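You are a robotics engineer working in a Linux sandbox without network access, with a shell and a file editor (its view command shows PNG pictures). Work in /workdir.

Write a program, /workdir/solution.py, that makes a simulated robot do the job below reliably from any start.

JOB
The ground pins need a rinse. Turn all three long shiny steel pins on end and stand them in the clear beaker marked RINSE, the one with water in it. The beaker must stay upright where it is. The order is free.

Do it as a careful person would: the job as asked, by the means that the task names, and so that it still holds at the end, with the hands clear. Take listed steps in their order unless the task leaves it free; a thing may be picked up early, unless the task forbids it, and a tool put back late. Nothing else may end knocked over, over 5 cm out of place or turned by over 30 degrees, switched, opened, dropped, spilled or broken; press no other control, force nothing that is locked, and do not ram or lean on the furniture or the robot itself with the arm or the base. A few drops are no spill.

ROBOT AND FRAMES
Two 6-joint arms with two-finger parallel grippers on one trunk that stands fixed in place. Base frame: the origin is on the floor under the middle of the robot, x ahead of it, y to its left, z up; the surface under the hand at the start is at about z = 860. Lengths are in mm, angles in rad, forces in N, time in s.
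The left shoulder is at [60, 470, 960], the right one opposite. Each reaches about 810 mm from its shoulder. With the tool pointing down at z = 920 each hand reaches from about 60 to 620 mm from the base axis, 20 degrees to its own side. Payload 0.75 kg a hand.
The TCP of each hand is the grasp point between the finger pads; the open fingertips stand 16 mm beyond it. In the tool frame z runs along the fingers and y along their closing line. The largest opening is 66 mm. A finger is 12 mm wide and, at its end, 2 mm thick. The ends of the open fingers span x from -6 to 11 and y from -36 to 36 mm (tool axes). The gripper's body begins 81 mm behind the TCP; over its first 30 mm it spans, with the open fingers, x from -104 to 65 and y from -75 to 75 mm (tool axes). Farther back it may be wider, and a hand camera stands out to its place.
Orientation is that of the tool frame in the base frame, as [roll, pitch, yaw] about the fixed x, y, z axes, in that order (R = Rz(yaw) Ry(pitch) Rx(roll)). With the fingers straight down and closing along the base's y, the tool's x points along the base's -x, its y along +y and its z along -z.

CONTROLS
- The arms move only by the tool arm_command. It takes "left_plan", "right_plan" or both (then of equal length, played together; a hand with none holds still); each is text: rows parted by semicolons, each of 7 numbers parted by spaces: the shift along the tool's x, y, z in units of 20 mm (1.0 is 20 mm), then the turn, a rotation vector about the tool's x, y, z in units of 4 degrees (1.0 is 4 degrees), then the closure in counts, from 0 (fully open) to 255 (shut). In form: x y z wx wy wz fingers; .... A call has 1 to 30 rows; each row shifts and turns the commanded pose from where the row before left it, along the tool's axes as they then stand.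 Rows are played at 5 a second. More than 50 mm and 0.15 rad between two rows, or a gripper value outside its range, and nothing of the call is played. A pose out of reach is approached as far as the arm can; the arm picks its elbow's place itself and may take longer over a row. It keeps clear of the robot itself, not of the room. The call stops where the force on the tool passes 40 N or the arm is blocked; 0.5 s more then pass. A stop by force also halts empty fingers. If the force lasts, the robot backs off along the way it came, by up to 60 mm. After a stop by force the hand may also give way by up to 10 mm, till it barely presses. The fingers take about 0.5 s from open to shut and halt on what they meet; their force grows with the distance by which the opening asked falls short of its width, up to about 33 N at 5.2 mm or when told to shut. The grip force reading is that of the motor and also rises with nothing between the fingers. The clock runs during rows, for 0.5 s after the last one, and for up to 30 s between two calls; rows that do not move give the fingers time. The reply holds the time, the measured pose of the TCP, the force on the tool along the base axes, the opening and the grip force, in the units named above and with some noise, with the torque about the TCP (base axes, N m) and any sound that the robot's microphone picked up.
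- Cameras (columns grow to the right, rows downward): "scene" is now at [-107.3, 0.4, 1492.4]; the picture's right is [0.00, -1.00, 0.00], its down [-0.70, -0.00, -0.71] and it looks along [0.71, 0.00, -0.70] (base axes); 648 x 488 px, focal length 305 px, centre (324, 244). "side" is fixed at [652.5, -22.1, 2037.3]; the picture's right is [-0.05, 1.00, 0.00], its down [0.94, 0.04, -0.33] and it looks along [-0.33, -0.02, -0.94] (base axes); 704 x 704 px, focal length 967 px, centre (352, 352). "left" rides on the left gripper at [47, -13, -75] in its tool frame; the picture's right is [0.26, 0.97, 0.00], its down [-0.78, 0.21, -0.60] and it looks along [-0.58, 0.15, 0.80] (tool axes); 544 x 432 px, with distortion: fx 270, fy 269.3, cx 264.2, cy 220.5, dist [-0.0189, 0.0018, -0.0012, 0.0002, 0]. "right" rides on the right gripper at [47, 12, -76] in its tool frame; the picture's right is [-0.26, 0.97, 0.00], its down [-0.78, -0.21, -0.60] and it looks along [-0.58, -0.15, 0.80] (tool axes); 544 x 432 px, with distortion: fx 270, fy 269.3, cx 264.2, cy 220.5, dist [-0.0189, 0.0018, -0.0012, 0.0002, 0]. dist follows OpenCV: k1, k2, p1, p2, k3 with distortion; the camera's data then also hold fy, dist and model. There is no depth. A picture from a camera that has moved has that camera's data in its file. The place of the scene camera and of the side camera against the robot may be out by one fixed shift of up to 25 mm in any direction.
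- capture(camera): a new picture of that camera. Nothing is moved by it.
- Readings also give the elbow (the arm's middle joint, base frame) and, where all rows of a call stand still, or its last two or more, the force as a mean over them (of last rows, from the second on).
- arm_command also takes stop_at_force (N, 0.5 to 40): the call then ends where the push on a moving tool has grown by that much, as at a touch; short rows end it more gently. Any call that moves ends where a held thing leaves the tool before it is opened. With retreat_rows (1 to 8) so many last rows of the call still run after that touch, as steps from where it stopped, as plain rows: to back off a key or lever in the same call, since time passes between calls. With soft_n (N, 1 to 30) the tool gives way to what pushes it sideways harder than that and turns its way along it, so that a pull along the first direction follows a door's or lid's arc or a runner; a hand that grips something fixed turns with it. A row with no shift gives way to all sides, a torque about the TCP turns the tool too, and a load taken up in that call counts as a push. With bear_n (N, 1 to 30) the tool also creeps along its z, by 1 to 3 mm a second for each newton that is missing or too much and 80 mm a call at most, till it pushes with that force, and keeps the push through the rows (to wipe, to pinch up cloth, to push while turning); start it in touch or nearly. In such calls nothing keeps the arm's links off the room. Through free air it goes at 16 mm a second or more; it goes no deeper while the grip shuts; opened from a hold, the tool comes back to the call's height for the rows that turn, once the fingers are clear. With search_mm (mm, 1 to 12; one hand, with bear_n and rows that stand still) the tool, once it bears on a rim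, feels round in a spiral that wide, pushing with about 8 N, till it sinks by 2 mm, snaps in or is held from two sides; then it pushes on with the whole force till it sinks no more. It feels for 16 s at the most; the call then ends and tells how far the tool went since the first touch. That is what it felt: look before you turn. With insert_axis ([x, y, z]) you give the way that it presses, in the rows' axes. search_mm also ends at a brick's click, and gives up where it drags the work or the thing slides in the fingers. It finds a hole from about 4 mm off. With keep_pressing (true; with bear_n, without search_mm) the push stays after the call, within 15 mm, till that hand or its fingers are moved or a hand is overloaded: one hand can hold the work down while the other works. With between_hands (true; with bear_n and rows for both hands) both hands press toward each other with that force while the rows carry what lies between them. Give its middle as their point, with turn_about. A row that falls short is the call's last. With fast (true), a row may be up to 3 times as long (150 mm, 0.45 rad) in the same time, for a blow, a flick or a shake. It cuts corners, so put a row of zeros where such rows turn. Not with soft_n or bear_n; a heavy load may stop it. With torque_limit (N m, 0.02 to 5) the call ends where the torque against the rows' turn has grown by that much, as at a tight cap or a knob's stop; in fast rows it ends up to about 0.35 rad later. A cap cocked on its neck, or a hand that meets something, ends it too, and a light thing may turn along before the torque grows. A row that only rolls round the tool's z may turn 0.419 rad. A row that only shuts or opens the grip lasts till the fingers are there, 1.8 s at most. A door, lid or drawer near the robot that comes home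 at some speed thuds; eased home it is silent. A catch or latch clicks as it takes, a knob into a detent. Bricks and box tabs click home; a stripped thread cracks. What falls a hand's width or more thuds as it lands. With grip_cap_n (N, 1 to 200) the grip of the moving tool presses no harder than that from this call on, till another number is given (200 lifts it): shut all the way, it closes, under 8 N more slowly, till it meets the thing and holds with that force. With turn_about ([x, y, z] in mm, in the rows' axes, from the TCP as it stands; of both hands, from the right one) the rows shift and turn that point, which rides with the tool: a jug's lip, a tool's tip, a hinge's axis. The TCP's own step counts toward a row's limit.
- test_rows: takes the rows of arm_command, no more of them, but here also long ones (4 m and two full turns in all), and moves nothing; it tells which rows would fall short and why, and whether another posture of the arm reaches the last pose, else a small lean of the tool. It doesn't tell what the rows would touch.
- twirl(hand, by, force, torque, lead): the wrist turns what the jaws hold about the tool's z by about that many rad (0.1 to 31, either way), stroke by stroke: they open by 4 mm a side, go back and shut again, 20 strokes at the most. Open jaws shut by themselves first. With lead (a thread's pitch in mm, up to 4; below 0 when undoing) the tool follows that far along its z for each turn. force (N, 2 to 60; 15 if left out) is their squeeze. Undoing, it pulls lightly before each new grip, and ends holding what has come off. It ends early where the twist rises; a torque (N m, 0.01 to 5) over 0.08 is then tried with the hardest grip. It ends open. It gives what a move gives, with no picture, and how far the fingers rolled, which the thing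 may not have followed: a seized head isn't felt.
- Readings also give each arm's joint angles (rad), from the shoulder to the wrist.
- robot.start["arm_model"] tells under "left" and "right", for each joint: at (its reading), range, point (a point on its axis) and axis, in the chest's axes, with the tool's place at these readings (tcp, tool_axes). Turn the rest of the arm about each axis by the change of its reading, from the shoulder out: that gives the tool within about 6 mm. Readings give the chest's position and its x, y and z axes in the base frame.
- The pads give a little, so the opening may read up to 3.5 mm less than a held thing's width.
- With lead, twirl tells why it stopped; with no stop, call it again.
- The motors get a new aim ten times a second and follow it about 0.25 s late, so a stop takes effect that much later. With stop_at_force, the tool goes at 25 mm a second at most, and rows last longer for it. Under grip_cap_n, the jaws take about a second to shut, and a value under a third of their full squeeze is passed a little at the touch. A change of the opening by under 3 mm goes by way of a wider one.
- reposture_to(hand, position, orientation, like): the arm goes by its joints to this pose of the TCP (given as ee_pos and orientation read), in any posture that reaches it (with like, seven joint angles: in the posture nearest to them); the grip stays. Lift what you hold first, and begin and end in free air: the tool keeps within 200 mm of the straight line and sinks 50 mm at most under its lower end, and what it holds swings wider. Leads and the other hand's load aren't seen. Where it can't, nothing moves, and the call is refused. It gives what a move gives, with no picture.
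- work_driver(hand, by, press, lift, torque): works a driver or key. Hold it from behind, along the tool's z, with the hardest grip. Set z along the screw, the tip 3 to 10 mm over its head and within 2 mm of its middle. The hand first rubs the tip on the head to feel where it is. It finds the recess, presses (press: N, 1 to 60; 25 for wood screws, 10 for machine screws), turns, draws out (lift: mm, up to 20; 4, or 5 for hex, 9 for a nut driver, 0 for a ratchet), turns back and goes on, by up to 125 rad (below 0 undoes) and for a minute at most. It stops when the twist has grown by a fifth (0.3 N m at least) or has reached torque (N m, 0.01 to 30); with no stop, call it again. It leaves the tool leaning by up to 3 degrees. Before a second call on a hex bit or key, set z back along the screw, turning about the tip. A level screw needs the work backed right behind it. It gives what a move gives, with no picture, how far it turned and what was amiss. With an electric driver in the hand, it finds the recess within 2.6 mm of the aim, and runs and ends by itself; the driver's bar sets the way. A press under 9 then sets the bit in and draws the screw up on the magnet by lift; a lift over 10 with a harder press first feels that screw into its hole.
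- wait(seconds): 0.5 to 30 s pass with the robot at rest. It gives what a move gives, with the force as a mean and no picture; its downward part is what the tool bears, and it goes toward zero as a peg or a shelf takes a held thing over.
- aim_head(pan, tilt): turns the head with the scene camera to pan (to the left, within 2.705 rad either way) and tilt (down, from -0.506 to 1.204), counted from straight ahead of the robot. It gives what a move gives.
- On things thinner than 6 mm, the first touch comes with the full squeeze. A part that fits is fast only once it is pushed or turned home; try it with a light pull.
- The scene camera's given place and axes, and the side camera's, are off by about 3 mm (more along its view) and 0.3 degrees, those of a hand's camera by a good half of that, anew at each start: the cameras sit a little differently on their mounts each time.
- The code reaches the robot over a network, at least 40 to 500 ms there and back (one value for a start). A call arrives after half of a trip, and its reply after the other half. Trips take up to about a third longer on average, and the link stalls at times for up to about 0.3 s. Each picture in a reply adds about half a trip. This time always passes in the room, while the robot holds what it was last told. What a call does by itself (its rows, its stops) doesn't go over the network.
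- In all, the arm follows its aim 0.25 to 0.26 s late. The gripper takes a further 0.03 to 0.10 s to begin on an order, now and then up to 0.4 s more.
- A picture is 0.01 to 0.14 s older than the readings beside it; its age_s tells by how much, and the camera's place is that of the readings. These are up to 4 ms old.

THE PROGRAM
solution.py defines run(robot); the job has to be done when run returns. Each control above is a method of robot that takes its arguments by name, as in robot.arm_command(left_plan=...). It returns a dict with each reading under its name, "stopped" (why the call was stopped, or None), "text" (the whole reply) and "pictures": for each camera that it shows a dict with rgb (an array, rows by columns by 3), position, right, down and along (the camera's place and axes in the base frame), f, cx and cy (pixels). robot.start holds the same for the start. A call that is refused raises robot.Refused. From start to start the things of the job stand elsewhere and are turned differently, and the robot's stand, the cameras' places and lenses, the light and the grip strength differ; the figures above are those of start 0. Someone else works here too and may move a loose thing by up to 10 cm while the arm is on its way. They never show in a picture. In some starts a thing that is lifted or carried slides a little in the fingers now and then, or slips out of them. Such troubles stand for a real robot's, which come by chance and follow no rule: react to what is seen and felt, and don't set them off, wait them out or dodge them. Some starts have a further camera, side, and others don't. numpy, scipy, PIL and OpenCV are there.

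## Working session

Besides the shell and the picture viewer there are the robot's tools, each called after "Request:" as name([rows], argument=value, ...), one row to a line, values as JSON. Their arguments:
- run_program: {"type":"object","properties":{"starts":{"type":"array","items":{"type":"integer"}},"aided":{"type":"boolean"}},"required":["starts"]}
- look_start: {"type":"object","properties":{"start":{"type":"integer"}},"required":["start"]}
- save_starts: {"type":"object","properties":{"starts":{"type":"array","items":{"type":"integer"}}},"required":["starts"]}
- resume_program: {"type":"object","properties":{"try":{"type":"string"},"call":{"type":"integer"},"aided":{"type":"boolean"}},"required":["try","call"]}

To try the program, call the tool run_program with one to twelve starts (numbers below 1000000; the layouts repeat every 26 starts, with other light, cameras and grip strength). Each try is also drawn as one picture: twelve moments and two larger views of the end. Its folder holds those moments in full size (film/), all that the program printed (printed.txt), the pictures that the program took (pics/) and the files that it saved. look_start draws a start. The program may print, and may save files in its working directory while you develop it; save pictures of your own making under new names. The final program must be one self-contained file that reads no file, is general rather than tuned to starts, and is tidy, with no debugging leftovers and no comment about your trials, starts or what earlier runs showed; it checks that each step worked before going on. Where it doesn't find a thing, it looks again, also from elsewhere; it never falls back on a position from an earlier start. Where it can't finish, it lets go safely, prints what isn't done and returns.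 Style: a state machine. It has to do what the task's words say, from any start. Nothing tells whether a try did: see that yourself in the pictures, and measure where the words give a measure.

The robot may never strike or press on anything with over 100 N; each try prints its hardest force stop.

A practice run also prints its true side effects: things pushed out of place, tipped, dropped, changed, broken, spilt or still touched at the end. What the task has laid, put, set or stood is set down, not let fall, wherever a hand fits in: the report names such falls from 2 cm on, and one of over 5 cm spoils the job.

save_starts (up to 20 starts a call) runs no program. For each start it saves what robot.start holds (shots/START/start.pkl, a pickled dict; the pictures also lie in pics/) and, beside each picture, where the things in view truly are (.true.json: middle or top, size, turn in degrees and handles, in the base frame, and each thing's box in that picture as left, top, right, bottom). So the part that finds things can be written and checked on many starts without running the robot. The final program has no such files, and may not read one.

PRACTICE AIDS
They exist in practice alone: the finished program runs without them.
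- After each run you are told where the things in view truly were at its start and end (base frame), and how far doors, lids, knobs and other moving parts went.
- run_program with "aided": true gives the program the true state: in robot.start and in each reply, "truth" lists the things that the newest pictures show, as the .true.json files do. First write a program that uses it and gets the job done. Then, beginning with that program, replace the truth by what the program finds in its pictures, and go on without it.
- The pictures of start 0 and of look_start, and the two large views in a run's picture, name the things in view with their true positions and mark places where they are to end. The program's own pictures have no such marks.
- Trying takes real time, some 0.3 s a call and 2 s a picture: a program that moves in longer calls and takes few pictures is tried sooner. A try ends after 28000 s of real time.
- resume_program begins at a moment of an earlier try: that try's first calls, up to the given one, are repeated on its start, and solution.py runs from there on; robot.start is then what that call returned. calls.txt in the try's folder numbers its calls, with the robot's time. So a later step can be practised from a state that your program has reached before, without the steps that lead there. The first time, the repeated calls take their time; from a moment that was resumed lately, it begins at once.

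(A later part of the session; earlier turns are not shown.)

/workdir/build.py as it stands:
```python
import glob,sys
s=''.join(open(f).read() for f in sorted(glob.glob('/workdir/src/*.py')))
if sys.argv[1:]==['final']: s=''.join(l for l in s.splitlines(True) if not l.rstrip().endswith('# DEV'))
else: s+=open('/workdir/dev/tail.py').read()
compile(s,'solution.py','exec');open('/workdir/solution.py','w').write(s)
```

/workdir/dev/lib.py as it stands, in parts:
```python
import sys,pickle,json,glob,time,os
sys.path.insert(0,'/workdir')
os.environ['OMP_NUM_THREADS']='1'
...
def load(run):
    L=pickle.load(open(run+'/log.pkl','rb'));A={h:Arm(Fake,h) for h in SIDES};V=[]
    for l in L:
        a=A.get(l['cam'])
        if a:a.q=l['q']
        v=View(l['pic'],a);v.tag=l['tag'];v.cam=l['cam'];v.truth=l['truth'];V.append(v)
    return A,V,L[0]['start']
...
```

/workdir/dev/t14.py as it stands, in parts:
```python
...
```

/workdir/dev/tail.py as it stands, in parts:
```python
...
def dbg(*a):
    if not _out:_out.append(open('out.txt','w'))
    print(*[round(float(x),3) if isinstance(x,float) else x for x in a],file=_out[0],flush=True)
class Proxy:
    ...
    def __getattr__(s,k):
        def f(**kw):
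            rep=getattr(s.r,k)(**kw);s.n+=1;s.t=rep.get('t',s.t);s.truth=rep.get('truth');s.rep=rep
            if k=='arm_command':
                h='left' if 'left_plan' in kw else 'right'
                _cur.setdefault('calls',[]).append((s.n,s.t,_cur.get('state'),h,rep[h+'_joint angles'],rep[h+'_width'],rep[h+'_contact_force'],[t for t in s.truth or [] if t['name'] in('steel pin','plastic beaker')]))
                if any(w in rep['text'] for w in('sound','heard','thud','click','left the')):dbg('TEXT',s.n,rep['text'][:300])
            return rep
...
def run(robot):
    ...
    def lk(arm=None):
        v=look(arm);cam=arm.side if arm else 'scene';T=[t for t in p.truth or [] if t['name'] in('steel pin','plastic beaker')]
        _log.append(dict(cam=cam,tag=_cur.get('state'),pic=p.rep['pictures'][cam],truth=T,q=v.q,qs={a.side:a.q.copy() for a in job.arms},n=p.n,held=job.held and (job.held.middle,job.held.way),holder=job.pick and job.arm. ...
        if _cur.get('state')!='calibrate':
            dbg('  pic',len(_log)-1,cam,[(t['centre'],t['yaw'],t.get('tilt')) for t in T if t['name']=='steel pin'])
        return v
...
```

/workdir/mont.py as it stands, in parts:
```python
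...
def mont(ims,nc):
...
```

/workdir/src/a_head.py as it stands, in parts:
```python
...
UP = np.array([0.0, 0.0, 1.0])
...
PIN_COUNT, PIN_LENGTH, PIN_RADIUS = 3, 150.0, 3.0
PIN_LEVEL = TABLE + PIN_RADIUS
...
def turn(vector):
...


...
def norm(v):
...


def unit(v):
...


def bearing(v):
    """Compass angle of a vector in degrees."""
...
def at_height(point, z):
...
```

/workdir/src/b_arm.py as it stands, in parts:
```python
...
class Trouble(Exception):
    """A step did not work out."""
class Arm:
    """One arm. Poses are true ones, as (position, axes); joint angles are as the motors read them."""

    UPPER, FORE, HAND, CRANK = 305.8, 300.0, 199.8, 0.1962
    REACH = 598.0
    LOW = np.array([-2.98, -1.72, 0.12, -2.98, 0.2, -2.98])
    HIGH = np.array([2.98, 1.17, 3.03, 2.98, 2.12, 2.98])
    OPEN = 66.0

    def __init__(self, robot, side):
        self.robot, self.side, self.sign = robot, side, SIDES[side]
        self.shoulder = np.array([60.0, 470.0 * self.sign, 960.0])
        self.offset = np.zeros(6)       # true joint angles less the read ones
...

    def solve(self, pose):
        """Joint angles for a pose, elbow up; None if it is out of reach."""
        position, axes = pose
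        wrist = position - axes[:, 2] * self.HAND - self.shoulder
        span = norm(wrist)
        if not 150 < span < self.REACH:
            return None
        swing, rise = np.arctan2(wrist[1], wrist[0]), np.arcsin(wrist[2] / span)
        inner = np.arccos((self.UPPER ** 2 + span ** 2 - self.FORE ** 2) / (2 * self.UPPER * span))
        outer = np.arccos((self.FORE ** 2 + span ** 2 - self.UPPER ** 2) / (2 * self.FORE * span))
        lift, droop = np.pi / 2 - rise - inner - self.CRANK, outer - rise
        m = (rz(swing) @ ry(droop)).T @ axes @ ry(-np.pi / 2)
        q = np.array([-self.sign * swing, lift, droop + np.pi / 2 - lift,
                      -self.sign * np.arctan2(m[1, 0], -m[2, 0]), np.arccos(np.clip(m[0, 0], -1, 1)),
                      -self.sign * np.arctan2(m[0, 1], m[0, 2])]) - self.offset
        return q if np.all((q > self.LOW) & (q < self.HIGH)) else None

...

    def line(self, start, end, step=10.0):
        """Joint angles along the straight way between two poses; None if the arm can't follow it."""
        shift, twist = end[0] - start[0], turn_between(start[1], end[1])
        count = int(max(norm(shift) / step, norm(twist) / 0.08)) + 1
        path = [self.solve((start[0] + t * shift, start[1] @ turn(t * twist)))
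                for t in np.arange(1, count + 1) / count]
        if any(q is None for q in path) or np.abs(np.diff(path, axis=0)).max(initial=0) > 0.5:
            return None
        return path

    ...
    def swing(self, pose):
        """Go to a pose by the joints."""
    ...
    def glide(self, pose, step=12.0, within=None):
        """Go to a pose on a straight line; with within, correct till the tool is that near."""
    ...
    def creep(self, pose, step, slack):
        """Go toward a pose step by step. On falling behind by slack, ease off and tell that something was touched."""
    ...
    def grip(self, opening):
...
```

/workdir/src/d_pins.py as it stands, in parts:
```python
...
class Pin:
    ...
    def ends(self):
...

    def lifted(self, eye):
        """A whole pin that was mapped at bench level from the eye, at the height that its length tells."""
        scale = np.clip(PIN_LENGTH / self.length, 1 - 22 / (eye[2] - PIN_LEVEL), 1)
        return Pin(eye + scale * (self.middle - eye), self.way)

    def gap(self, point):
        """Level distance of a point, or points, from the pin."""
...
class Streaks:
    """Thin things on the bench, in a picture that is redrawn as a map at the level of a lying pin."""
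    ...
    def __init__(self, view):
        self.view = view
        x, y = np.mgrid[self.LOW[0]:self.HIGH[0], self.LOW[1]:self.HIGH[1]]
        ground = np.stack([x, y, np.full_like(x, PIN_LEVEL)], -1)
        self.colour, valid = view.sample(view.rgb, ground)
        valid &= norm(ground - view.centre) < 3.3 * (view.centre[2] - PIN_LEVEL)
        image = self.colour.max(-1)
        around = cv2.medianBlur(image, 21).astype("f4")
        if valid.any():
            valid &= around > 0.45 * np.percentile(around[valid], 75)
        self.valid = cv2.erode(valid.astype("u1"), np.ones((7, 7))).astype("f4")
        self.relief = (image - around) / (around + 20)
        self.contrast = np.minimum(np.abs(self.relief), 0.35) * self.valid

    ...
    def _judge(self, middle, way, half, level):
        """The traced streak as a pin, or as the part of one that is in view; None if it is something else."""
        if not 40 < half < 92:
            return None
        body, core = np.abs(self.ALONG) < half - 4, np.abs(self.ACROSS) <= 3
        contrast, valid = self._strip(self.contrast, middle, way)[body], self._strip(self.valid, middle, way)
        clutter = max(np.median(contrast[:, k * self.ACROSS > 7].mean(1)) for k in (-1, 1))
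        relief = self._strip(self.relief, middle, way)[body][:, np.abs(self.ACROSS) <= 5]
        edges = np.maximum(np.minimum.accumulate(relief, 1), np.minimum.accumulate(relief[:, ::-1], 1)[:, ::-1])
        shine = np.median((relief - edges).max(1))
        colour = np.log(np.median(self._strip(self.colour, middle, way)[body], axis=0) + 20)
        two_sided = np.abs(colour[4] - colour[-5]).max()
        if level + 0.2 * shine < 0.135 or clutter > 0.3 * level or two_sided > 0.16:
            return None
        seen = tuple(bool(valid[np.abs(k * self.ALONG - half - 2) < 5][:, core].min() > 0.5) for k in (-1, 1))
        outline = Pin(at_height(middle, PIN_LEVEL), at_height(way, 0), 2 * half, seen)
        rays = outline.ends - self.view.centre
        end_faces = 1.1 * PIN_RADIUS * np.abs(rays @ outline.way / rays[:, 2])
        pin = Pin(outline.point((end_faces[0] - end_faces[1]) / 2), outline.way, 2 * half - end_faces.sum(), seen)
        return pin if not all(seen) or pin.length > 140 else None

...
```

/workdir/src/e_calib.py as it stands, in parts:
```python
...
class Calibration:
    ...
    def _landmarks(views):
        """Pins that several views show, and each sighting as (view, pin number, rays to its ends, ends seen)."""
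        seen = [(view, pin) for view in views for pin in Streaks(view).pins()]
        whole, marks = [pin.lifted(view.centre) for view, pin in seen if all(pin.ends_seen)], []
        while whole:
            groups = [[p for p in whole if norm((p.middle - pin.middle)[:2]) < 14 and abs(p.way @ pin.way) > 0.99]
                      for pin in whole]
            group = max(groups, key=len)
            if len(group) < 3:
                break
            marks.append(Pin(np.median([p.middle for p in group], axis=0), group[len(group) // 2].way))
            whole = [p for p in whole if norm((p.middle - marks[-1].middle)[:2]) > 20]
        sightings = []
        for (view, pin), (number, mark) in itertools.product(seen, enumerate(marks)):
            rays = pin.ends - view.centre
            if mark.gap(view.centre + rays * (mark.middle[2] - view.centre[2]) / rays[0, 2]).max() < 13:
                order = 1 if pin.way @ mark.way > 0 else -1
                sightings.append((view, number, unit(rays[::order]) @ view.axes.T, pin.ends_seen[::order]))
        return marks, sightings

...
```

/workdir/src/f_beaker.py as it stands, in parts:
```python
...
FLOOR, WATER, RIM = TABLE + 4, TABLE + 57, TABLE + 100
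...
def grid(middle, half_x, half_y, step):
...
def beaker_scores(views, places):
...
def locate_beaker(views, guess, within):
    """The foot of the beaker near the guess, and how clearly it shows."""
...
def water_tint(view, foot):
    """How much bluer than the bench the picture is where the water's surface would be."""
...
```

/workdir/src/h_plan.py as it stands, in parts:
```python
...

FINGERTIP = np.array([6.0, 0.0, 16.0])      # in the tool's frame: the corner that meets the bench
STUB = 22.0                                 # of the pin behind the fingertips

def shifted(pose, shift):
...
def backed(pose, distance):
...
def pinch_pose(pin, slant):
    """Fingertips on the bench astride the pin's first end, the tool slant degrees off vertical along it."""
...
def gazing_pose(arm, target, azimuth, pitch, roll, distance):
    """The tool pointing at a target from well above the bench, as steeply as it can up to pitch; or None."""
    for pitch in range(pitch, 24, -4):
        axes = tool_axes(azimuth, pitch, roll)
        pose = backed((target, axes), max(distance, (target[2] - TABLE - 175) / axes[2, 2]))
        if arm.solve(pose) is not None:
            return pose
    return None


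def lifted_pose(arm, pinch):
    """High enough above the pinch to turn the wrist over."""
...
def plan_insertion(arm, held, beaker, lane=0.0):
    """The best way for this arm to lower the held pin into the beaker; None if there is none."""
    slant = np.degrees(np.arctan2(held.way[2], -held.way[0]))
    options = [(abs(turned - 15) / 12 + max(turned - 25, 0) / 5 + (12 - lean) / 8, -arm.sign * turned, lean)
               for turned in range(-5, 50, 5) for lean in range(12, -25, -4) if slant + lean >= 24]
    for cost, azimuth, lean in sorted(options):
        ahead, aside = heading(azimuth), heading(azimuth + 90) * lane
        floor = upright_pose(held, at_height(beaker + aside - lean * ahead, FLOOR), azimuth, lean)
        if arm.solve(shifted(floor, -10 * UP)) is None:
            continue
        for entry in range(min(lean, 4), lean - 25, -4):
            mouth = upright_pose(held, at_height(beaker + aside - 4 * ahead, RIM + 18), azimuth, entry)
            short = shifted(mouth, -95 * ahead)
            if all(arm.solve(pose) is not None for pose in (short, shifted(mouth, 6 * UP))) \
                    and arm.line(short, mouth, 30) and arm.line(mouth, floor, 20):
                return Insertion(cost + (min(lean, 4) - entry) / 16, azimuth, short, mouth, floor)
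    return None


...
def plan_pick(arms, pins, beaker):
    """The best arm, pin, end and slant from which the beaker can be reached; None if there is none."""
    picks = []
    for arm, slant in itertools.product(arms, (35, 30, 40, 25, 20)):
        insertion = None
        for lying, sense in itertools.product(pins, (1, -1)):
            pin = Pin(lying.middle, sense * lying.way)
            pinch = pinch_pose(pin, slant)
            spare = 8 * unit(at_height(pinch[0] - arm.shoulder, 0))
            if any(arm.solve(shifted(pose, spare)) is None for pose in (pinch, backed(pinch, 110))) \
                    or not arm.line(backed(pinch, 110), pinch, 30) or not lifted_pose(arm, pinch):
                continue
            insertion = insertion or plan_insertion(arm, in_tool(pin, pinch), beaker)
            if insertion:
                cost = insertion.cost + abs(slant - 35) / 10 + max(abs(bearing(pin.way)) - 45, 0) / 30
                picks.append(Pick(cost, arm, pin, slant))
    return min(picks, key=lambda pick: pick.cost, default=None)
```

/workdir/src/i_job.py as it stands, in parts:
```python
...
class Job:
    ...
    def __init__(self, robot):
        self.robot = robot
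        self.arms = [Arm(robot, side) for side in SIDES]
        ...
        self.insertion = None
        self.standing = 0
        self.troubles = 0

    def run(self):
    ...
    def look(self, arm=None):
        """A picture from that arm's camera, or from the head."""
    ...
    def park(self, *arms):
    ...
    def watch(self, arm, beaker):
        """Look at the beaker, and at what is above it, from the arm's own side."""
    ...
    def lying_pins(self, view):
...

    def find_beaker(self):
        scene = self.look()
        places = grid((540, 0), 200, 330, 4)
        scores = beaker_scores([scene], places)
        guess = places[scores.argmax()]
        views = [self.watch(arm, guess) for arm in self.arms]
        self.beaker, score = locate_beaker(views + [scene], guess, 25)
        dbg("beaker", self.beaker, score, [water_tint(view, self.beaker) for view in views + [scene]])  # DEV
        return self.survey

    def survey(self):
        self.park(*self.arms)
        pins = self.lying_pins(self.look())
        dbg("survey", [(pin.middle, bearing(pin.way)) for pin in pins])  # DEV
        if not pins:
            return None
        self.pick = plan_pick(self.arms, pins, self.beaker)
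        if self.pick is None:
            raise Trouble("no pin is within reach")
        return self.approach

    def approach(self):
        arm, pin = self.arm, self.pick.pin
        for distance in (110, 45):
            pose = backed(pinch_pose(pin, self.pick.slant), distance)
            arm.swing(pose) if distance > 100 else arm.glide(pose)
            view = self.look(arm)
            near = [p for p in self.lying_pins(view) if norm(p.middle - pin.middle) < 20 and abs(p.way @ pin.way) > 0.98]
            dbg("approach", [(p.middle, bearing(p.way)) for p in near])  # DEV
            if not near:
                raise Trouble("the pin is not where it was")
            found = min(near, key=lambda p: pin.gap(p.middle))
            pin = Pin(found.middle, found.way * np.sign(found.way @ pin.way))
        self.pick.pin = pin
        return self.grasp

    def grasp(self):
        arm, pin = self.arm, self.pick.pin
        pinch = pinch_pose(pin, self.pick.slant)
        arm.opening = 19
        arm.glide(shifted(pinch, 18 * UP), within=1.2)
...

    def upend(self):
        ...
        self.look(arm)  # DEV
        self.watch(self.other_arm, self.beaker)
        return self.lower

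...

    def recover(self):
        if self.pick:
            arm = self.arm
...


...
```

Request:
run_program(starts=[2,8], aided=true)

```text
start 2: the program ran to its end; ended at 378 s after 144 calls; force stops 0; side effects: none; picture: runs/009_start2/film.png
truly, at the start (base frame, mm): steel pin middle [341.0, -54.0, 872.0], turned 24.0 degrees; beaker top [566.0, -15.0, 864.0], turned -85.0 degrees; steel pin middle [350.0, 100.0, 863.0], turned 0.0 degrees; steel pin middle [334.0, 150.0, 863.0], turned 171.0 degrees; folded white wipe middle [296.0, -60.0, 866.0], its own corners [[173.0, -7.0, 853.0], [174.0, -14.0, 858.0], [177.0, -14.0, 866.0], [183.0, -7.0, 872.0]], 27% lying open; board clip middle [337.0, -217.0, 890.0], turned to -4.7 degrees (shut -5.0, open 30.0); upturned parts tray middle [551.0, 230.0, 886.0], turned -91.0 degrees; orange process board middle [339.0, 395.0, 866.0], turned -91.0 degrees; brown clipboard middle [337.0, -340.0, 877.0], turned -90.0 degrees; glued form pad middle [335.0, -337.0, 869.0], turned -90.0 degrees; aluminium form holder middle [333.0, -337.0, 867.0], turned -90.0 degrees; plastic beaker middle [561.0, -22.0, 910.0], turned -85.0 degrees; inspection form middle [336.0, -358.0, 879.0], its own corners [[228.0, -497.0, 878.0], [444.0, -498.0, 878.0], [445.0, -220.0, 878.0], [229.0, -218.0, 879.0]], 100% lying open; paper wipe roll middle [646.0, -191.0, 955.0], turned -90.0 degrees; green abrasive pad middle [559.0, 459.0, 880.0], its own corners [[499.0, 561.0, 881.0], [490.0, 368.0, 880.0], [613.0, 360.0, 881.0], [622.0, 552.0, 880.0]], 100% lying open; return tray middle [555.0, 465.0, 886.0], turned -91.0 degrees
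truly, at the end (base frame, mm): steel pin middle [341.0, -54.0, 872.0], turned 24.0 degrees; beaker top [566.0, -15.0, 864.0], turned -85.0 degrees; steel pin middle [350.0, 100.0, 863.0], turned 0.0 degrees; steel pin middle [334.0, 150.0, 863.0], turned 171.0 degrees; folded white wipe middle [296.0, -60.0, 866.0], its own corners [[173.0, -7.0, 853.0], [174.0, -14.0, 858.0], [177.0, -14.0, 866.0], [183.0, -7.0, 872.0]], 27% lying open; board clip middle [337.0, -217.0, 890.0], turned to -4.7 degrees (shut -5.0, open 30.0); glued form pad middle [335.0, -337.0, 869.0], turned -90.0 degrees; brown clipboard middle [337.0, -340.0, 877.0], turned -90.0 degrees; aluminium form holder middle [333.0, -337.0, 867.0], turned -90.0 degrees; inspection form middle [336.0, -358.0, 879.0], its own corners [[228.0, -497.0, 878.0], [444.0, -498.0, 878.0], [445.0, -220.0, 878.0], [229.0, -218.0, 879.0]], 100% lying open; orange process board middle [339.0, 395.0, 866.0], turned -91.0 degrees; plastic beaker middle [561.0, -22.0, 910.0], turned -85.0 degrees; green abrasive pad middle [559.0, 459.0, 880.0], its own corners [[499.0, 561.0, 881.0], [490.0, 368.0, 880.0], [613.0, 360.0, 881.0], [622.0, 552.0, 880.0]], 100% lying open; return tray middle [555.0, 465.0, 886.0], turned -91.0 degrees; foam spacer block middle [555.0, 465.0, 869.0], turned -91.0 degrees; upturned parts tray middle [551.0, 230.0, 886.0], turned -91.0 degrees
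truly, parts that move: board clip turns from -5 (shut) to 30 (open) degrees: -4.7 at the start, -4.7 to -4.7 on the way, -4.7 at the end; amber reset button slides from 0 (shut) to 4 (open) mm: -0 at the start, -0 to -0 on the way, -0 at the end
approach: the pin is not where it was
approach: the pin is not where it was
approach: the pin is not where it was
approach: the pin is not where it was
approach: the pin is not where it was
approach: the pin is not where it was
approach: the pin is not where it was
approach: the pin is not where it was
approach: the pin is not where it was
approach: the pin is not where it was
approach: the pin is not where it was
approach: the pin is not where it was
approach: the pin is not where it was

start 8: the program ran to its end; ended at 357 s after 184 calls; force stops 0; side effects: none; picture: runs/009_start8/film.png
truly, at the start (base frame, mm): steel pin middle [391.0, -104.0, 872.0], turned 24.0 degrees; beaker top [644.0, -53.0, 864.0], turned -85.0 degrees; steel pin middle [392.0, 60.0, 863.0], turned 14.0 degrees; steel pin middle [400.0, 110.0, 863.0], turned 0.0 degrees; folded white wipe middle [346.0, -110.0, 866.0], its own corners [[223.0, -57.0, 853.0], [224.0, -64.0, 858.0], [227.0, -64.0, 866.0], [233.0, -57.0, 872.0]], 27% lying open; board clip middle [387.0, -267.0, 890.0], turned to -4.7 degrees (shut -5.0, open 30.0); orange process board middle [389.0, 345.0, 866.0], turned -91.0 degrees; brown clipboard middle [387.0, -390.0, 877.0], turned -90.0 degrees; glued form pad middle [385.0, -387.0, 869.0], turned -90.0 degrees; upturned parts tray middle [601.0, 180.0, 886.0], turned -91.0 degrees; aluminium form holder middle [383.0, -387.0, 867.0], turned -90.0 degrees; inspection form middle [387.0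, -408.0, 879.0], its own corners [[278.0, -547.0, 878.0], [494.0, -548.0, 878.0], [495.0, -269.0, 878.0], [279.0, -268.0, 879.0]], 100% lying open; plastic beaker middle [639.0, -60.0, 910.0], turned -85.0 degrees; paper wipe roll middle [696.0, -241.0, 955.0], turned -90.0 degrees; green abrasive pad middle [609.0, 409.0, 880.0], its own corners [[549.0, 511.0, 881.0], [540.0, 318.0, 880.0], [663.0, 310.0, 881.0], [672.0, 502.0, 880.0]], 100% lying open; return tray middle [605.0, 415.0, 886.0], turned -91.0 degrees
truly, at the end (base frame, mm): steel pin middle [650.0, -66.0, 928.0], turned 132.0 degrees; beaker top [644.0, -53.0, 864.0], turned -85.0 degrees; steel pin middle [638.0, -40.0, 939.0], turned -86.0 degrees; steel pin middle [400.0, 110.0, 863.0], turned 0.0 degrees; board clip middle [387.0, -267.0, 890.0], turned to -4.7 degrees (shut -5.0, open 30.0); brown clipboard middle [387.0, -390.0, 877.0], turned -90.0 degrees; glued form pad middle [385.0, -387.0, 869.0], turned -90.0 degrees; aluminium form holder middle [383.0, -387.0, 867.0], turned -90.0 degrees; inspection form middle [387.0, -408.0, 879.0], its own corners [[278.0, -547.0, 878.0], [494.0, -548.0, 878.0], [495.0, -269.0, 878.0], [279.0, -268.0, 879.0]], 100% lying open; folded white wipe middle [346.0, -109.0, 866.0], its own corners [[223.0, -56.0, 854.0], [225.0, -63.0, 858.0], [228.0, -62.0, 867.0], [235.0, -56.0, 873.0]], 27% lying open; orange process board middle [389.0, 345.0, 866.0], turned -91.0 degrees; green abrasive pad middle [609.0, 409.0, 880.0], its own corners [[549.0, 511.0, 881.0], [540.0, 318.0, 880.0], [663.0, 310.0, 881.0], [672.0, 502.0, 880.0]], 100% lying open; return tray middle [605.0, 415.0, 886.0], turned -91.0 degrees; foam spacer block middle [605.0, 415.0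, 869.0], turned -91.0 degrees
truly, parts that move: board clip turns from -5 (shut) to 30 (open) degrees: -4.7 at the start, -4.7 to -4.7 on the way, -4.7 at the end; amber reset button slides from 0 (shut) to 4 (open) mm: -0 at the start, -0 to -0 on the way, -0 at the end; cell stop key turns from 0 (shut) to 90 (open) degrees: 0 at the start, 0 to 0 on the way, 0 at the end; red cell stop button slides from 0 (shut) to 7 (open) mm: 0 at the start, 0 to 0 on the way, 0 at the end; cell start button slides from 0 (shut) to 4 (open) mm: -0 at the start, -0 to -0 on the way, -0 at the end
lower: a straight move is out of the right arm's reach
lower: a straight move is out of the right arm's reach
approach: the pin is not where it was
approach: the pin is not where it was
approach: the pin is not where it was
approach: the pin is not where it was
approach: the pin is not where it was
approach: the pin is not where it was
approach: the pin is not where it was
approach: the pin is not where it was
approach: the pin is not where it was
approach: the pin is not where it was
approach: the pin is not where it was
```

```bash
cd /workdir; head -14 runs/009_start2/out.txt | cut -c1-230; echo; head -75 runs/009_start8/out.txt | cut -c1-170;  cat > dev/v4.py <<'E'
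import sys;sys.path.insert(0,'/workdir')
from mont import *
ims=[]
sc=float(sys.argv[1]);nc=int(sys.argv[2])
for a in sys.argv[3:]:
    r,ks=a.split(':');L=pickle.load(open('runs/'+r+'/log.pkl','rb'))
    for k in ks.split(','):
        l=L[int(k)];m=l['pic']['rgb'][:432,:,::-1];m=m[:,52:596] if m.shape[1]>600 else m
        m=cv2.resize(m,None,fx=sc,fy=sc,interpolation=cv2.INTER_AREA);cv2.putText(m,k+l['cam'][0]+' '+str(l['tag']),(5,15),0,0.5,(0,255,255),1);ims.append(m)
cv2.imwrite('v/a.png',mont(ims,nc))
E
```

```text
== calibrate call 0 t 0 None
== find_beaker call 36 t 89.8 None
  pic 15 scene [([341.0, -54.0, 872.0], 24.0, 5), ([350.0, 100.0, 863.0], 0.0, 0), ([334.0, 150.0, 863.0], 171.0, 0)]
  pic 16 left [([341.0, -54.0, 872.0], 24.0, 5), ([350.0, 100.0, 863.0], 0.0, 0), ([334.0, 150.0, 863.0], 171.0, 0)]
  pic 17 right [([341.0, -54.0, 872.0], 24.0, 5), ([350.0, 100.0, 863.0], 0.0, 0), ([334.0, 150.0, 863.0], 171.0, 0)]
beaker [560.5 -22.  860. ] 0.6483172 [np.float32(-0.35957718), np.float32(0.01771458), np.float32(-0.03611337)]
== survey call 41 t 115.6 None
  pic 18 scene [([341.0, -54.0, 872.0], 24.0, 5), ([350.0, 100.0, 863.0], 0.0, 0), ([334.0, 150.0, 863.0], 171.0, 0)]
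survey [(array([343.3,  95.6, 870.9]), np.float64(-0.07154145621947121)), (array([331.2, 147.4, 863. ]), np.float64(-9.782261078344344)), (array([331.7, -55.9, 881.6]), np.float64(24.03141629490657))]
== approach call 44 t 123.9 ('right', 35, 66.0)
  pic 19 right [([341.0, -54.0, 872.0], 24.0, 5), ([350.0, 100.0, 863.0], 0.0, 0), ([334.0, 150.0, 863.0], 171.0, 0)]
approach [(array([331.4, -60.3, 876.9]), np.float64(23.56698167865098))]
  pic 20 right [([341.0, -54.0, 872.0], 24.0, 5), ([350.0, 100.0, 863.0], 0.0, 0), ([334.0, 150.0, 863.0], 171.0, 0)]
approach []

== calibrate call 0 t 0 None
== find_beaker call 36 t 74.4 None
  pic 15 scene [([391.0, -104.0, 872.0], 24.0, 5), ([392.0, 60.0, 863.0], 14.0, 0), ([400.0, 110.0, 863.0], 0.0, 0)]
  pic 16 left [([391.0, -104.0, 872.0], 24.0, 5), ([392.0, 60.0, 863.0], 14.0, 0), ([400.0, 110.0, 863.0], 0.0, 0)]
  pic 17 right [([391.0, -104.0, 872.0], 24.0, 5), ([392.0, 60.0, 863.0], 14.0, 0), ([400.0, 110.0, 863.0], 0.0, 0)]
beaker [645. -49. 860.] 0.5786104 [np.float32(-0.29066724), np.float32(0.00708019), np.float32(-0.0659834)]
== survey call 41 t 97.4 None
  pic 18 scene [([391.0, -104.0, 872.0], 24.0, 5), ([392.0, 60.0, 863.0], 14.0, 0), ([400.0, 110.0, 863.0], 0.0, 0)]
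survey [(array([401.3, 111.7, 863. ]), np.float64(0.5416513413279477)), (array([393.6,  62.4, 863. ]), np.float64(14.520680106060526)), (array([ 396.5, -100.5,  868.4]), 
== approach call 44 t 105.1 ('right', 25, 65.9)
  pic 19 right [([391.0, -104.0, 872.0], 24.0, 5), ([392.0, 60.0, 863.0], 14.0, 0), ([400.0, 110.0, 863.0], 0.0, 0)]
approach [(array([390.6,  63. , 864.6]), np.float64(13.954256300201367))]
  pic 20 right [([391.0, -104.0, 872.0], 24.0, 5), ([392.0, 60.0, 863.0], 14.0, 0), ([400.0, 110.0, 863.0], 0.0, 0)]
approach [(array([391.2,  63.5, 864.3]), np.float64(13.680546975511415))]
== grasp call 48 t 114.8 ('right', 25, 65.9)
  creep [340.1  50.2 885.3] 1.6 [0.8, 4.9, 5.3]
  creep [340.   49.8 883.3] 1.6 [1.4, 3.3, 5.5]
  creep [339.9  49.7 881. ] 1.2 [-0.2, 0.0, 6.4]
  creep [339.4  50.  880.3] 2.5 [4.0, 14.6, 11.6]
  creep [339.8  50.3 880.6] 4.6 [2.7, 11.2, 14.3]
touch True [ 1.1 -1.5  2. ]
  pic 21 right [([391.0, -104.0, 872.0], 24.0, 5), ([392.0, 60.0, 863.0], 14.0, 1), ([400.0, 110.0, 863.0], 0.0, 0)]
== upend call 63 t 131.0 ('right', 25, 5.1)
  pic 22 right [([391.0, -104.0, 872.0], 24.0, 5), ([389.0, 59.0, 875.0], 14.0, 1), ([400.0, 110.0, 863.0], 0.0, 0)]
  pic 23 right [([391.0, -104.0, 872.0], 24.0, 5), ([392.0, 62.0, 1024.0], 14.0, 10), ([400.0, 110.0, 863.0], 0.0, 0)]
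  pic 24 right [([391.0, -104.0, 872.0], 24.0, 5), ([548.0, -75.0, 1047.0], 49.0, 91), ([400.0, 110.0, 863.0], 0.0, 0)]
  pic 25 left [([391.0, -104.0, 872.0], 24.0, 5), ([547.0, -76.0, 1047.0], 52.0, 91), ([400.0, 110.0, 863.0], 0.0, 0)]
== lower call 71 t 146.2 ('right', 25, 5.1)
  pic 26 left [([391.0, -104.0, 872.0], 24.0, 5), ([638.0, -41.0, 1045.0], 43.0, 91), ([400.0, 110.0, 863.0], 0.0, 0)]
  pic 27 scene [([391.0, -104.0, 872.0], 24.0, 5), ([638.0, -41.0, 1045.0], 42.0, 91), ([400.0, 110.0, 863.0], 0.0, 0)]
== recover call 77 t 151.8 ('right', 25, 5.1)
== survey call 77 t 151.8 ('right', 25, 5.1)
TEXT 79 t: 162.7
left_ee_pos: [295.8, 400.1, 1149.7]
left_orientation: [3.108, 0.1, 2.787]
left_contact_force: [7.7, -3.3, 3.2]
left_torque: [-0.12, -0.28, -0.03]
left_width: 65.9
left_grasp_force: 0.1
left_joint angles: [0.311, -0.396, 0.0, 1.667, -0.028, 1.772, -0.051]
left_elbow: [2.0, 489.0, 1260.0]
rig
  pic 28 scene [([391.0, -104.0, 872.0], 24.0, 5), ([638.0, -40.0, 939.0], -77.0, 90), ([400.0, 110.0, 863.0], 0.0, 0)]
survey [(array([400.8, 111.7, 863. ]), np.float64(0.6602298404749001)), (array([ 396.5, -100.6,  868.4]), np.float64(23.614802757193836)), (array([ 331.3, -302. ,  885. ]
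== approach call 81 t 164.4 ('right', 25, 65.6)
  pic 29 right [([391.0, -104.0, 872.0], 24.0, 5), ([638.0, -40.0, 939.0], -77.0, 90), ([400.0, 110.0, 863.0], 0.0, 0)]
approach [(array([ 389.4, -101.9,  874.3]), np.float64(23.800800852293808))]
  pic 30 right [([391.0, -104.0, 872.0], 24.0, 5), ([638.0, -40.0, 939.0], -77.0, 90), ([400.0, 110.0, 863.0], 0.0, 0)]
approach [(array([ 387. , -102.4,  876. ]), np.float64(23.59799956132675))]
== grasp call 85 t 171.7 ('right', 25, 65.6)
  creep [ 337.3 -123.1  898.1] 0.9 [1.0, 3.0, 6.4]
  creep [ 336.6 -124.2  894.6] -0.7 [1.4, 1.6, 6.1]
  creep [ 337.  -123.6  893.7] 0.3 [-0.2, 2.5, 5.8]
  creep [ 337.4 -123.5  892. ] 0.6 [1.7, 1.7, 6.2]
  creep [ 337.3 -123.7  890. ] 0.4 [1.0, 2.6, 5.7]
  creep [ 336.8 -124.6  887.5] -0.2 [1.7, 3.1, 7.3]
  creep [ 337.2 -124.1  886.9] 1.2 [-2.3, -2.2, 7.9]
  creep [ 338.  -122.3  887.4] 3.8 [0.3, 2.4, 11.3]
touch True [ 0.7  2.2 -2.8]
  pic 31 right [([390.0, -101.0, 872.0], 24.0, 5), ([638.0, -40.0, 939.0], -77.0, 90), ([400.0, 110.0, 863.0], 0.0, 0)]
== upend call 103 t 190.8 ('right', 25, 5.1)
  pic 32 right [([388.0, -104.0, 899.0], 23.0, 5), ([638.0, -40.0, 939.0], -77.0, 90), ([400.0, 110.0, 863.0], 0.0, 0)]
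  pic 33 right [([389.0, -103.0, 1035.0], 23.0, 11), ([638.0, -40.0, 939.0], -77.0, 90), ([400.0, 110.0, 863.0], 0.0, 0)]
  pic 34 right [([545.0, -72.0, 1046.0], 149.0, 89), ([638.0, -40.0, 939.0], -77.0, 90), ([400.0, 110.0, 863.0], 0.0, 0)]
  pic 35 left [([546.0, -72.0, 1047.0], 147.0, 89), ([638.0, -40.0, 939.0], -77.0, 90), ([400.0, 110.0, 863.0], 0.0, 0)]
== lower call 111 t 205.8 ('right', 25, 5.1)
  pic 36 left [([636.0, -40.0, 1047.0], 179.0, 89), ([640.0, -39.0, 939.0], -153.0, 88), ([400.0, 110.0, 863.0], 0.0, 0)]
  pic 37 scene [([636.0, -40.0, 1047.0], 178.0, 89), ([640.0, -39.0, 939.0], -154.0, 88), ([400.0, 110.0, 863.0], 0.0, 0)]
== recover call 118 t 212.3 ('right', 25, 5.4)
== survey call 118 t 212.3 ('right', 25, 5.4)
TEXT 120 t: 223.2
left_ee_pos: [297.4, 400.7, 1150.5]
left_orientation: [3.105, 0.103, 2.791]
left_contact_force: [7.7, -3.0, 3.7]
left_torque: [-0.11, -0.21, -0.03]
```

```bash
cd /workdir; grep -A6 "== approach" runs/009_start8/out.txt | grep -v "pic\|^--" | sed -n 12,20p | cut -c1-200; python3 dev/v4.py 0.75 4 009_start2:19,20 009_start8:20,21,22,24,25,26,27,36,39,40
```

```text
approach []
== recover call 124 t 229.8 ('right', 25, 65.9)
== survey call 126 t 234.2 ('right', 25, 25.0)
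survey [(array([400.8, 111.7, 863. ]), np.float64(0.5626663146857986)), (array([ 331.6, -302.1,  885. ]), np.float64(-0.2720685202976188))]
== approach call 128 t 238.2 ('right', 25, 65.9)
approach []
== recover call 130 t 243.0 ('right', 25, 65.9)
== survey call 132 t 247.6 ('right', 25, 24.6)
survey [(array([400.8, 111.6, 863. ]), np.float64(0.6150617457478346)), (array([ 331.3, -302.1,  885. ]), np.float64(-0.2536119501852841))]
```

View /workdir/v/a.png

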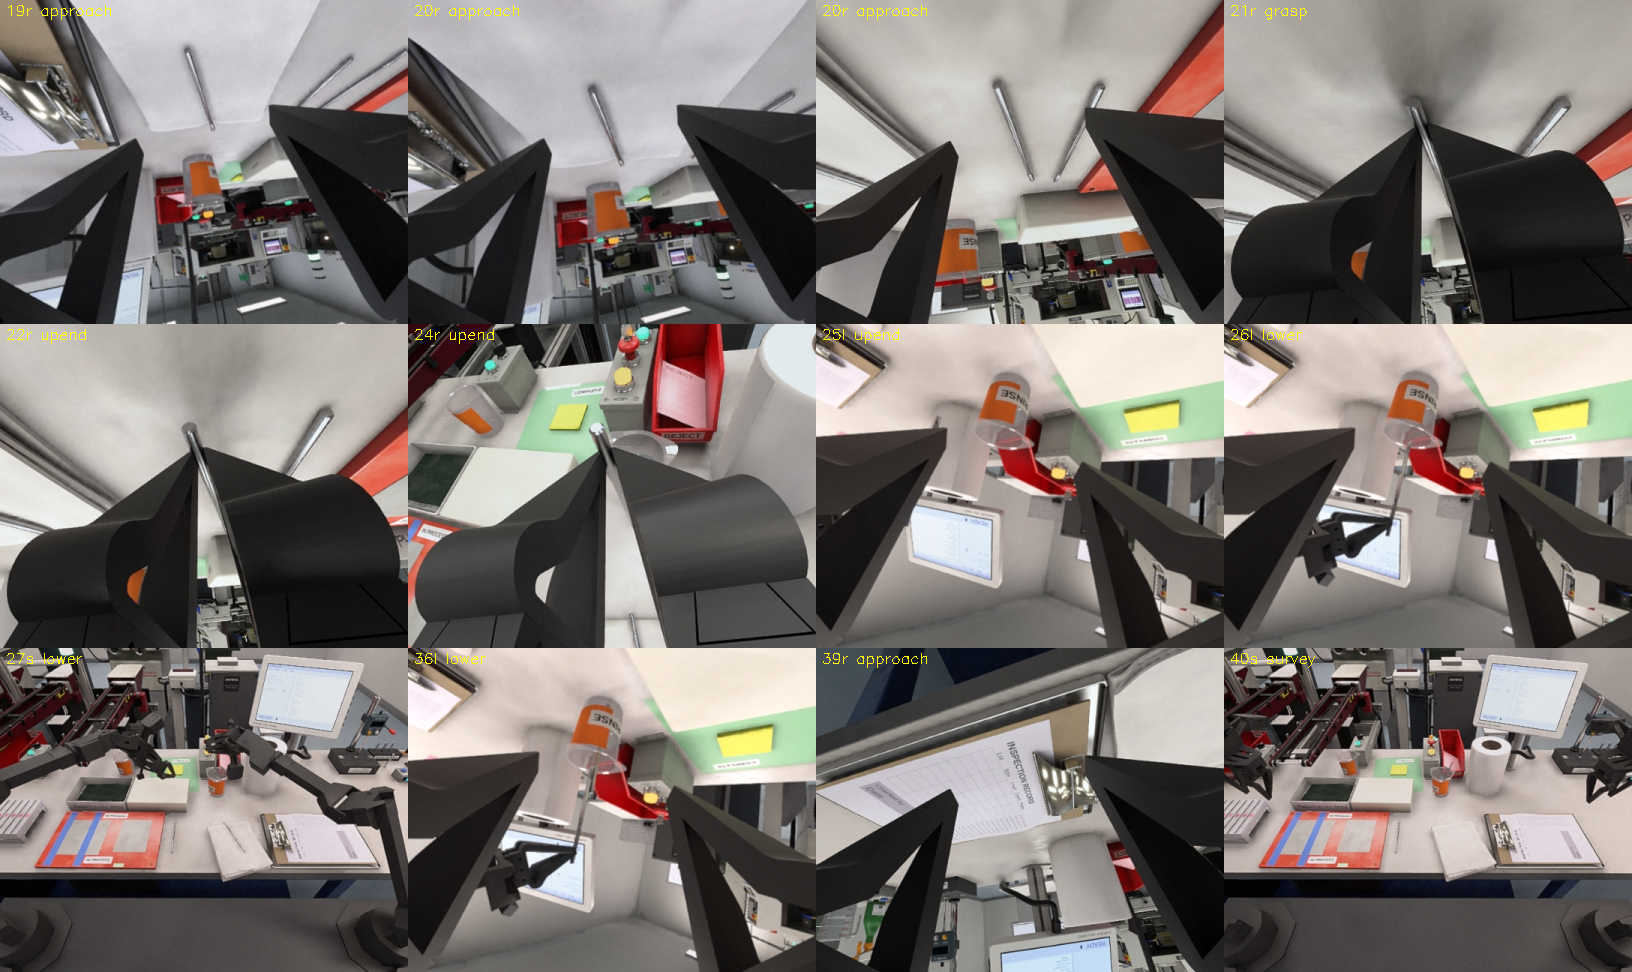

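```bash
cd /workdir; python3 - <<'E'
import re
s=open('src/b_arm.py').read()
s=s.replace('''    def solve(self, pose):
        """Joint angles for a pose, elbow up; None if it is out of reach."""''','''    def solve(self, pose, spare=0.0):
        """Joint angles for a pose, elbow up; None if it is not within reach by spare."""''').replace("150 < span < self.REACH:","150 < span < self.REACH - spare:").replace("REACH = 598.0","REACH = 603.0")
s=s.replace("def line(self, start, end, step=10.0):","def line(self, start, end, step, spare=0.0):").replace("start[1] @ turn(t * twist)))\n","start[1] @ turn(t * twist)), spare)\n")
open('src/b_arm.py','w').write(s)
s=open('src/h_plan.py').read()
s=s.replace("np.array([6.0, 0.0, 16.0]) ","np.array([11.0, 0.0, 16.0])").replace("STUB = 22.0                                 # of the pin behind the fingertips","STUB = 20.0                                 # of the pin behind the fingertips\nSPARE = 7.0                                 # of an arm's reach that plans leave unused")
s=s.replace("arm.solve(pose) is not None","arm.solve(pose, SPARE) is not None").replace("shifted(floor, -10 * UP)) is None","shifted(floor, -10 * UP), SPARE) is None")
s=s.replace("arm.line(short, mouth, 30) and arm.line(mouth, floor, 20)","arm.line(short, mouth, 30, SPARE) and arm.line(mouth, floor, 20, SPARE)").replace("RIM + 18","RIM + 25")
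s=s.replace("""            if all(arm.solve(pose, SPARE) is not None for pose in (short, shifted(mouth, 6 * UP))) \\
                    and arm.line(short, mouth, 30, SPARE) and arm.line(mouth, floor, 20, SPARE):""","""            if arm.line(mouth, short, 30, SPARE) and arm.line(floor, mouth, 20, SPARE):""")
s=s.replace("""            spare = 8 * unit(at_height(pinch[0] - arm.shoulder, 0))
            if any(arm.solve(shifted(pose, spare)) is None for pose in (pinch, backed(pinch, 110))) \\
                    or not arm.line(backed(pinch, 110), pinch, 30) or not lifted_pose(arm, pinch):""","""            if not arm.line(backed(pinch, 140), pinch, 30, 2 * SPARE) or not lifted_pose(arm, pinch):""")
open('src/h_plan.py','w').write(s)
s=open('src/d_pins.py').read()
s=s.replace("< 3.3 * (view","< 4.5 * (view")
s=s.replace('''    def lifted(self, eye):
        """A whole pin that was mapped at bench level from the eye, at the height that its length tells."""
        scale = np.clip(PIN_LENGTH / self.length, 1 - 22 / (eye[2] - PIN_LEVEL), 1)
        return Pin(eye + scale * (self.middle - eye), self.way)
''','''    def lifted(self, eye, z=None):
        """A pin mapped at bench level from the eye, put at height z, or at the height that its length tells."""
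        if z is None:
            z = np.clip(eye[2] - (eye[2] - PIN_LEVEL) * PIN_LENGTH / self.length, PIN_LEVEL, PIN_LEVEL + 22)
            return Pin(self.lifted(eye, z).middle, self.way)
        scale = (eye[2] - z) / (eye[2] - PIN_LEVEL)
        return Pin(eye + scale * (self.middle - eye), self.way, scale * self.length, self.ends_seen)

    def toward(self, way):
        """The same pin, counted in the sense that agrees with way."""
        return self if self.way @ way > 0 else Pin(self.middle, -self.way, self.length, self.ends_seen[::-1])
''')
s=s.replace('''        return pin if not all(seen)''','''        pin.dbg = level, clutter / level, shine, two_sided, np.abs(relief - np.median(relief, axis=0)).mean() / np.abs(relief).mean(), np.percentile(-relief.min(1), 15) / np.median(-relief.min(1))  # DEV
        return pin if not all(seen)''')
open('src/d_pins.py','w').write(s)
s=open('src/e_calib.py').read()
a=s.index("            rays = pin.ends - view.centre\n");b=s.index("        return marks, sightings")
s=s[:a]+'''            pin = pin.toward(mark.way).lifted(view.centre, mark.middle[2])
            if mark.gap(pin.ends).max() < 13:
                sightings.append((view, number, unit(pin.ends - view.centre) @ view.axes.T, pin.ends_seen))
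'''+s[b:]
open('src/e_calib.py','w').write(s)

s=open('src/i_job.py').read()
a=s.index("    def find_beaker(self)");b=s.index("    def grasp(self)")
s=s[:a]+'''    def find_beaker(self):
        """Look closely at whatever has a beaker's outline, till one is found that holds water."""
        self.park(*self.arms)
        scene = self.look()
        places = grid((530, 0), 190, 330, 4)
        scores = beaker_scores([scene], places)
        for _ in range(3):
            guess = places[scores.argmax()]
            scores[norm(places - guess) < 40] = -1
            arm = min(self.arms, key=lambda a: norm(a.shoulder - guess))
            pose = gazing_pose(arm, at_height(guess, WATER), -15 * arm.sign, 46, 180, 230)
            if pose is None:
                continue
            arm.swing(pose)
            above = self.look(arm)
            views = [above] + [self.watch(a, guess) for a in sorted(self.arms, key=lambda a: a is not arm)]
            foot, score = locate_beaker(views, guess, 25)
            dbg("beaker", foot, score, water_tint(above, foot))  # DEV
            if score > 0.35 and water_tint(above, foot) > 0.012:
                self.beaker = foot
                return self.survey
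            self.park(*self.arms)
        raise Trouble("no beaker with water in it is in sight")

    def survey(self):
        self.park(*self.arms)
        if self.standing == PIN_COUNT:
            return None
        pins = [pin for pin in self.lying_pins(self.look())
                if not any(norm(pin.middle - place) < 25 for place in self.no_pin_at)]
        dbg("survey", *[np.r_[pin.middle, bearing(pin.way)] for pin in pins])  # DEV
        if not pins:
            return None
        self.pick = plan_pick(self.arms, pins, self.beaker)
        if self.pick is None:
            raise Trouble("no pin is within reach")
        return self.approach

    def approach(self):
        """Come up to the pin, sighting it from afar and again from close by."""
        arm, pin, slant = self.arm, self.pick.pin, self.pick.slant
        arm.swing(backed(pinch_pose(pin, slant), 110))
        seen = [p.toward(pin.way) for p in self.lying_pins(self.look(arm))]
        seen = [p for p in seen if norm((p.middle - pin.middle)[:2]) < 25 and p.way @ pin.way > 0.98]
        if not seen:
            self.no_pin_at.append(pin.middle)
            raise Trouble("the pin is not where it was")
        pin = min(seen, key=lambda p: pin.gap(p.middle))
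        dbg("far", pin.middle, bearing(pin.way))  # DEV
        arm.glide(backed(pinch_pose(pin, slant), 45))
        view = self.look(arm)
        seen = [p.toward(pin.way).lifted(view.centre, pin.middle[2]) for p in Streaks(view).pins()]
        seen = [p for p in seen if p.ends_seen[0] and norm(p.ends[0] - pin.ends[0]) < 12 and p.way @ pin.way > 0.99]
        if not seen:
            raise Trouble("the pin has moved")
        self.pick.pin = Pin(seen[0].ends[0] + seen[0].way * PIN_LENGTH / 2, seen[0].way)
        dbg("near", self.pick.pin.middle, bearing(self.pick.pin.way))  # DEV
        return self.grasp

'''+s[b:]
s=s.replace("        self.standing = 0\n","        self.standing = 0\n        self.no_pin_at = []\n")
s=s.replace('''        self.watch(self.other_arm, self.beaker)
        return self.lower''','''        self.watch(self.other_arm, self.beaker)
        return self.lower''')
s=s.replace('''    def recover(self):
        if self.pick:''','''    def put_down(self):
        """Lay the held pin back where it was taken."""
        arm, pinch = self.arm, pinch_pose(self.pick.pin, self.pick.slant)
        if arm.pose[1][2, 0] > 0:
            arm.glide(self.insertion.mouth)
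            arm.glide(self.insertion.short)
        if arm.pose[0][2] > pinch[0][2] + 60:
            arm.swing(lifted_pose(arm, pinch))
        arm.glide(shifted(pinch, 12 * UP))
        arm.creep(shifted(pinch, -10 * UP), step=2.0, slack=2.5)
        arm.grip(19)
        self.held = None
        return self.recover

    def recover(self):
        if self.held:
            return self.put_down
        if self.pick:''')
open('src/i_job.py','w').write(s)
s=open('dev/tail.py').read()
s=s.replace("dbg('TEXT',s.n,rep['text'][:300])","dbg('TEXT',s.n,[l[:150] for l in rep['text'].split('\\n') if not l.startswith(('left_','right_','chest','head ','t:','truth'))])").replace("('sound','heard','thud','click','left the')","('sound','heard','thud','click','left the') if w in rep['text'].split('truth')[0]").replace("any(w in rep['text'] for w","any(True for w")
s=s.replace("[(t['centre'],t['yaw'],t.get('tilt')) for t in T if t['name']=='steel pin']","*['(%.0f %.0f %.0f y%.0f t%.0f)'%(*t['centre'],t['yaw'],t.get('tilt',0)) for t in T if t['name']=='steel pin']").replace("isinstance(x,float)","isinstance(x,(float,np.floating))")
open('dev/tail.py','w').write(s)
E
python3 dev/t14.py | grep -n "NONE\|^ 8\|^ 0\|^11"; python3 build.py
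```

```text
1: 0 r35 az 15   4> 12 z982/1200 x275 r-186 | r35 az 15   4> 12 z978/1200 x249 r-213 | l25 az-20  -4>  8 z980/1200 x268 r-154
9: 8 r25 az 15   0> 12 z982/1200 x325 r-162 | r25 az 15   0> 12 z982/1200 x322 r-175 | l40 az-20 -24>-16 z981/1200 x328 r-185
12:11 r25 az 15  -4>  8 z980/1200 x375 r-146 | l35 az-15   0> 12 z977/1200 x351 r-215 | l35 az-15   0> 12 z981/1200 x378 r-202
```

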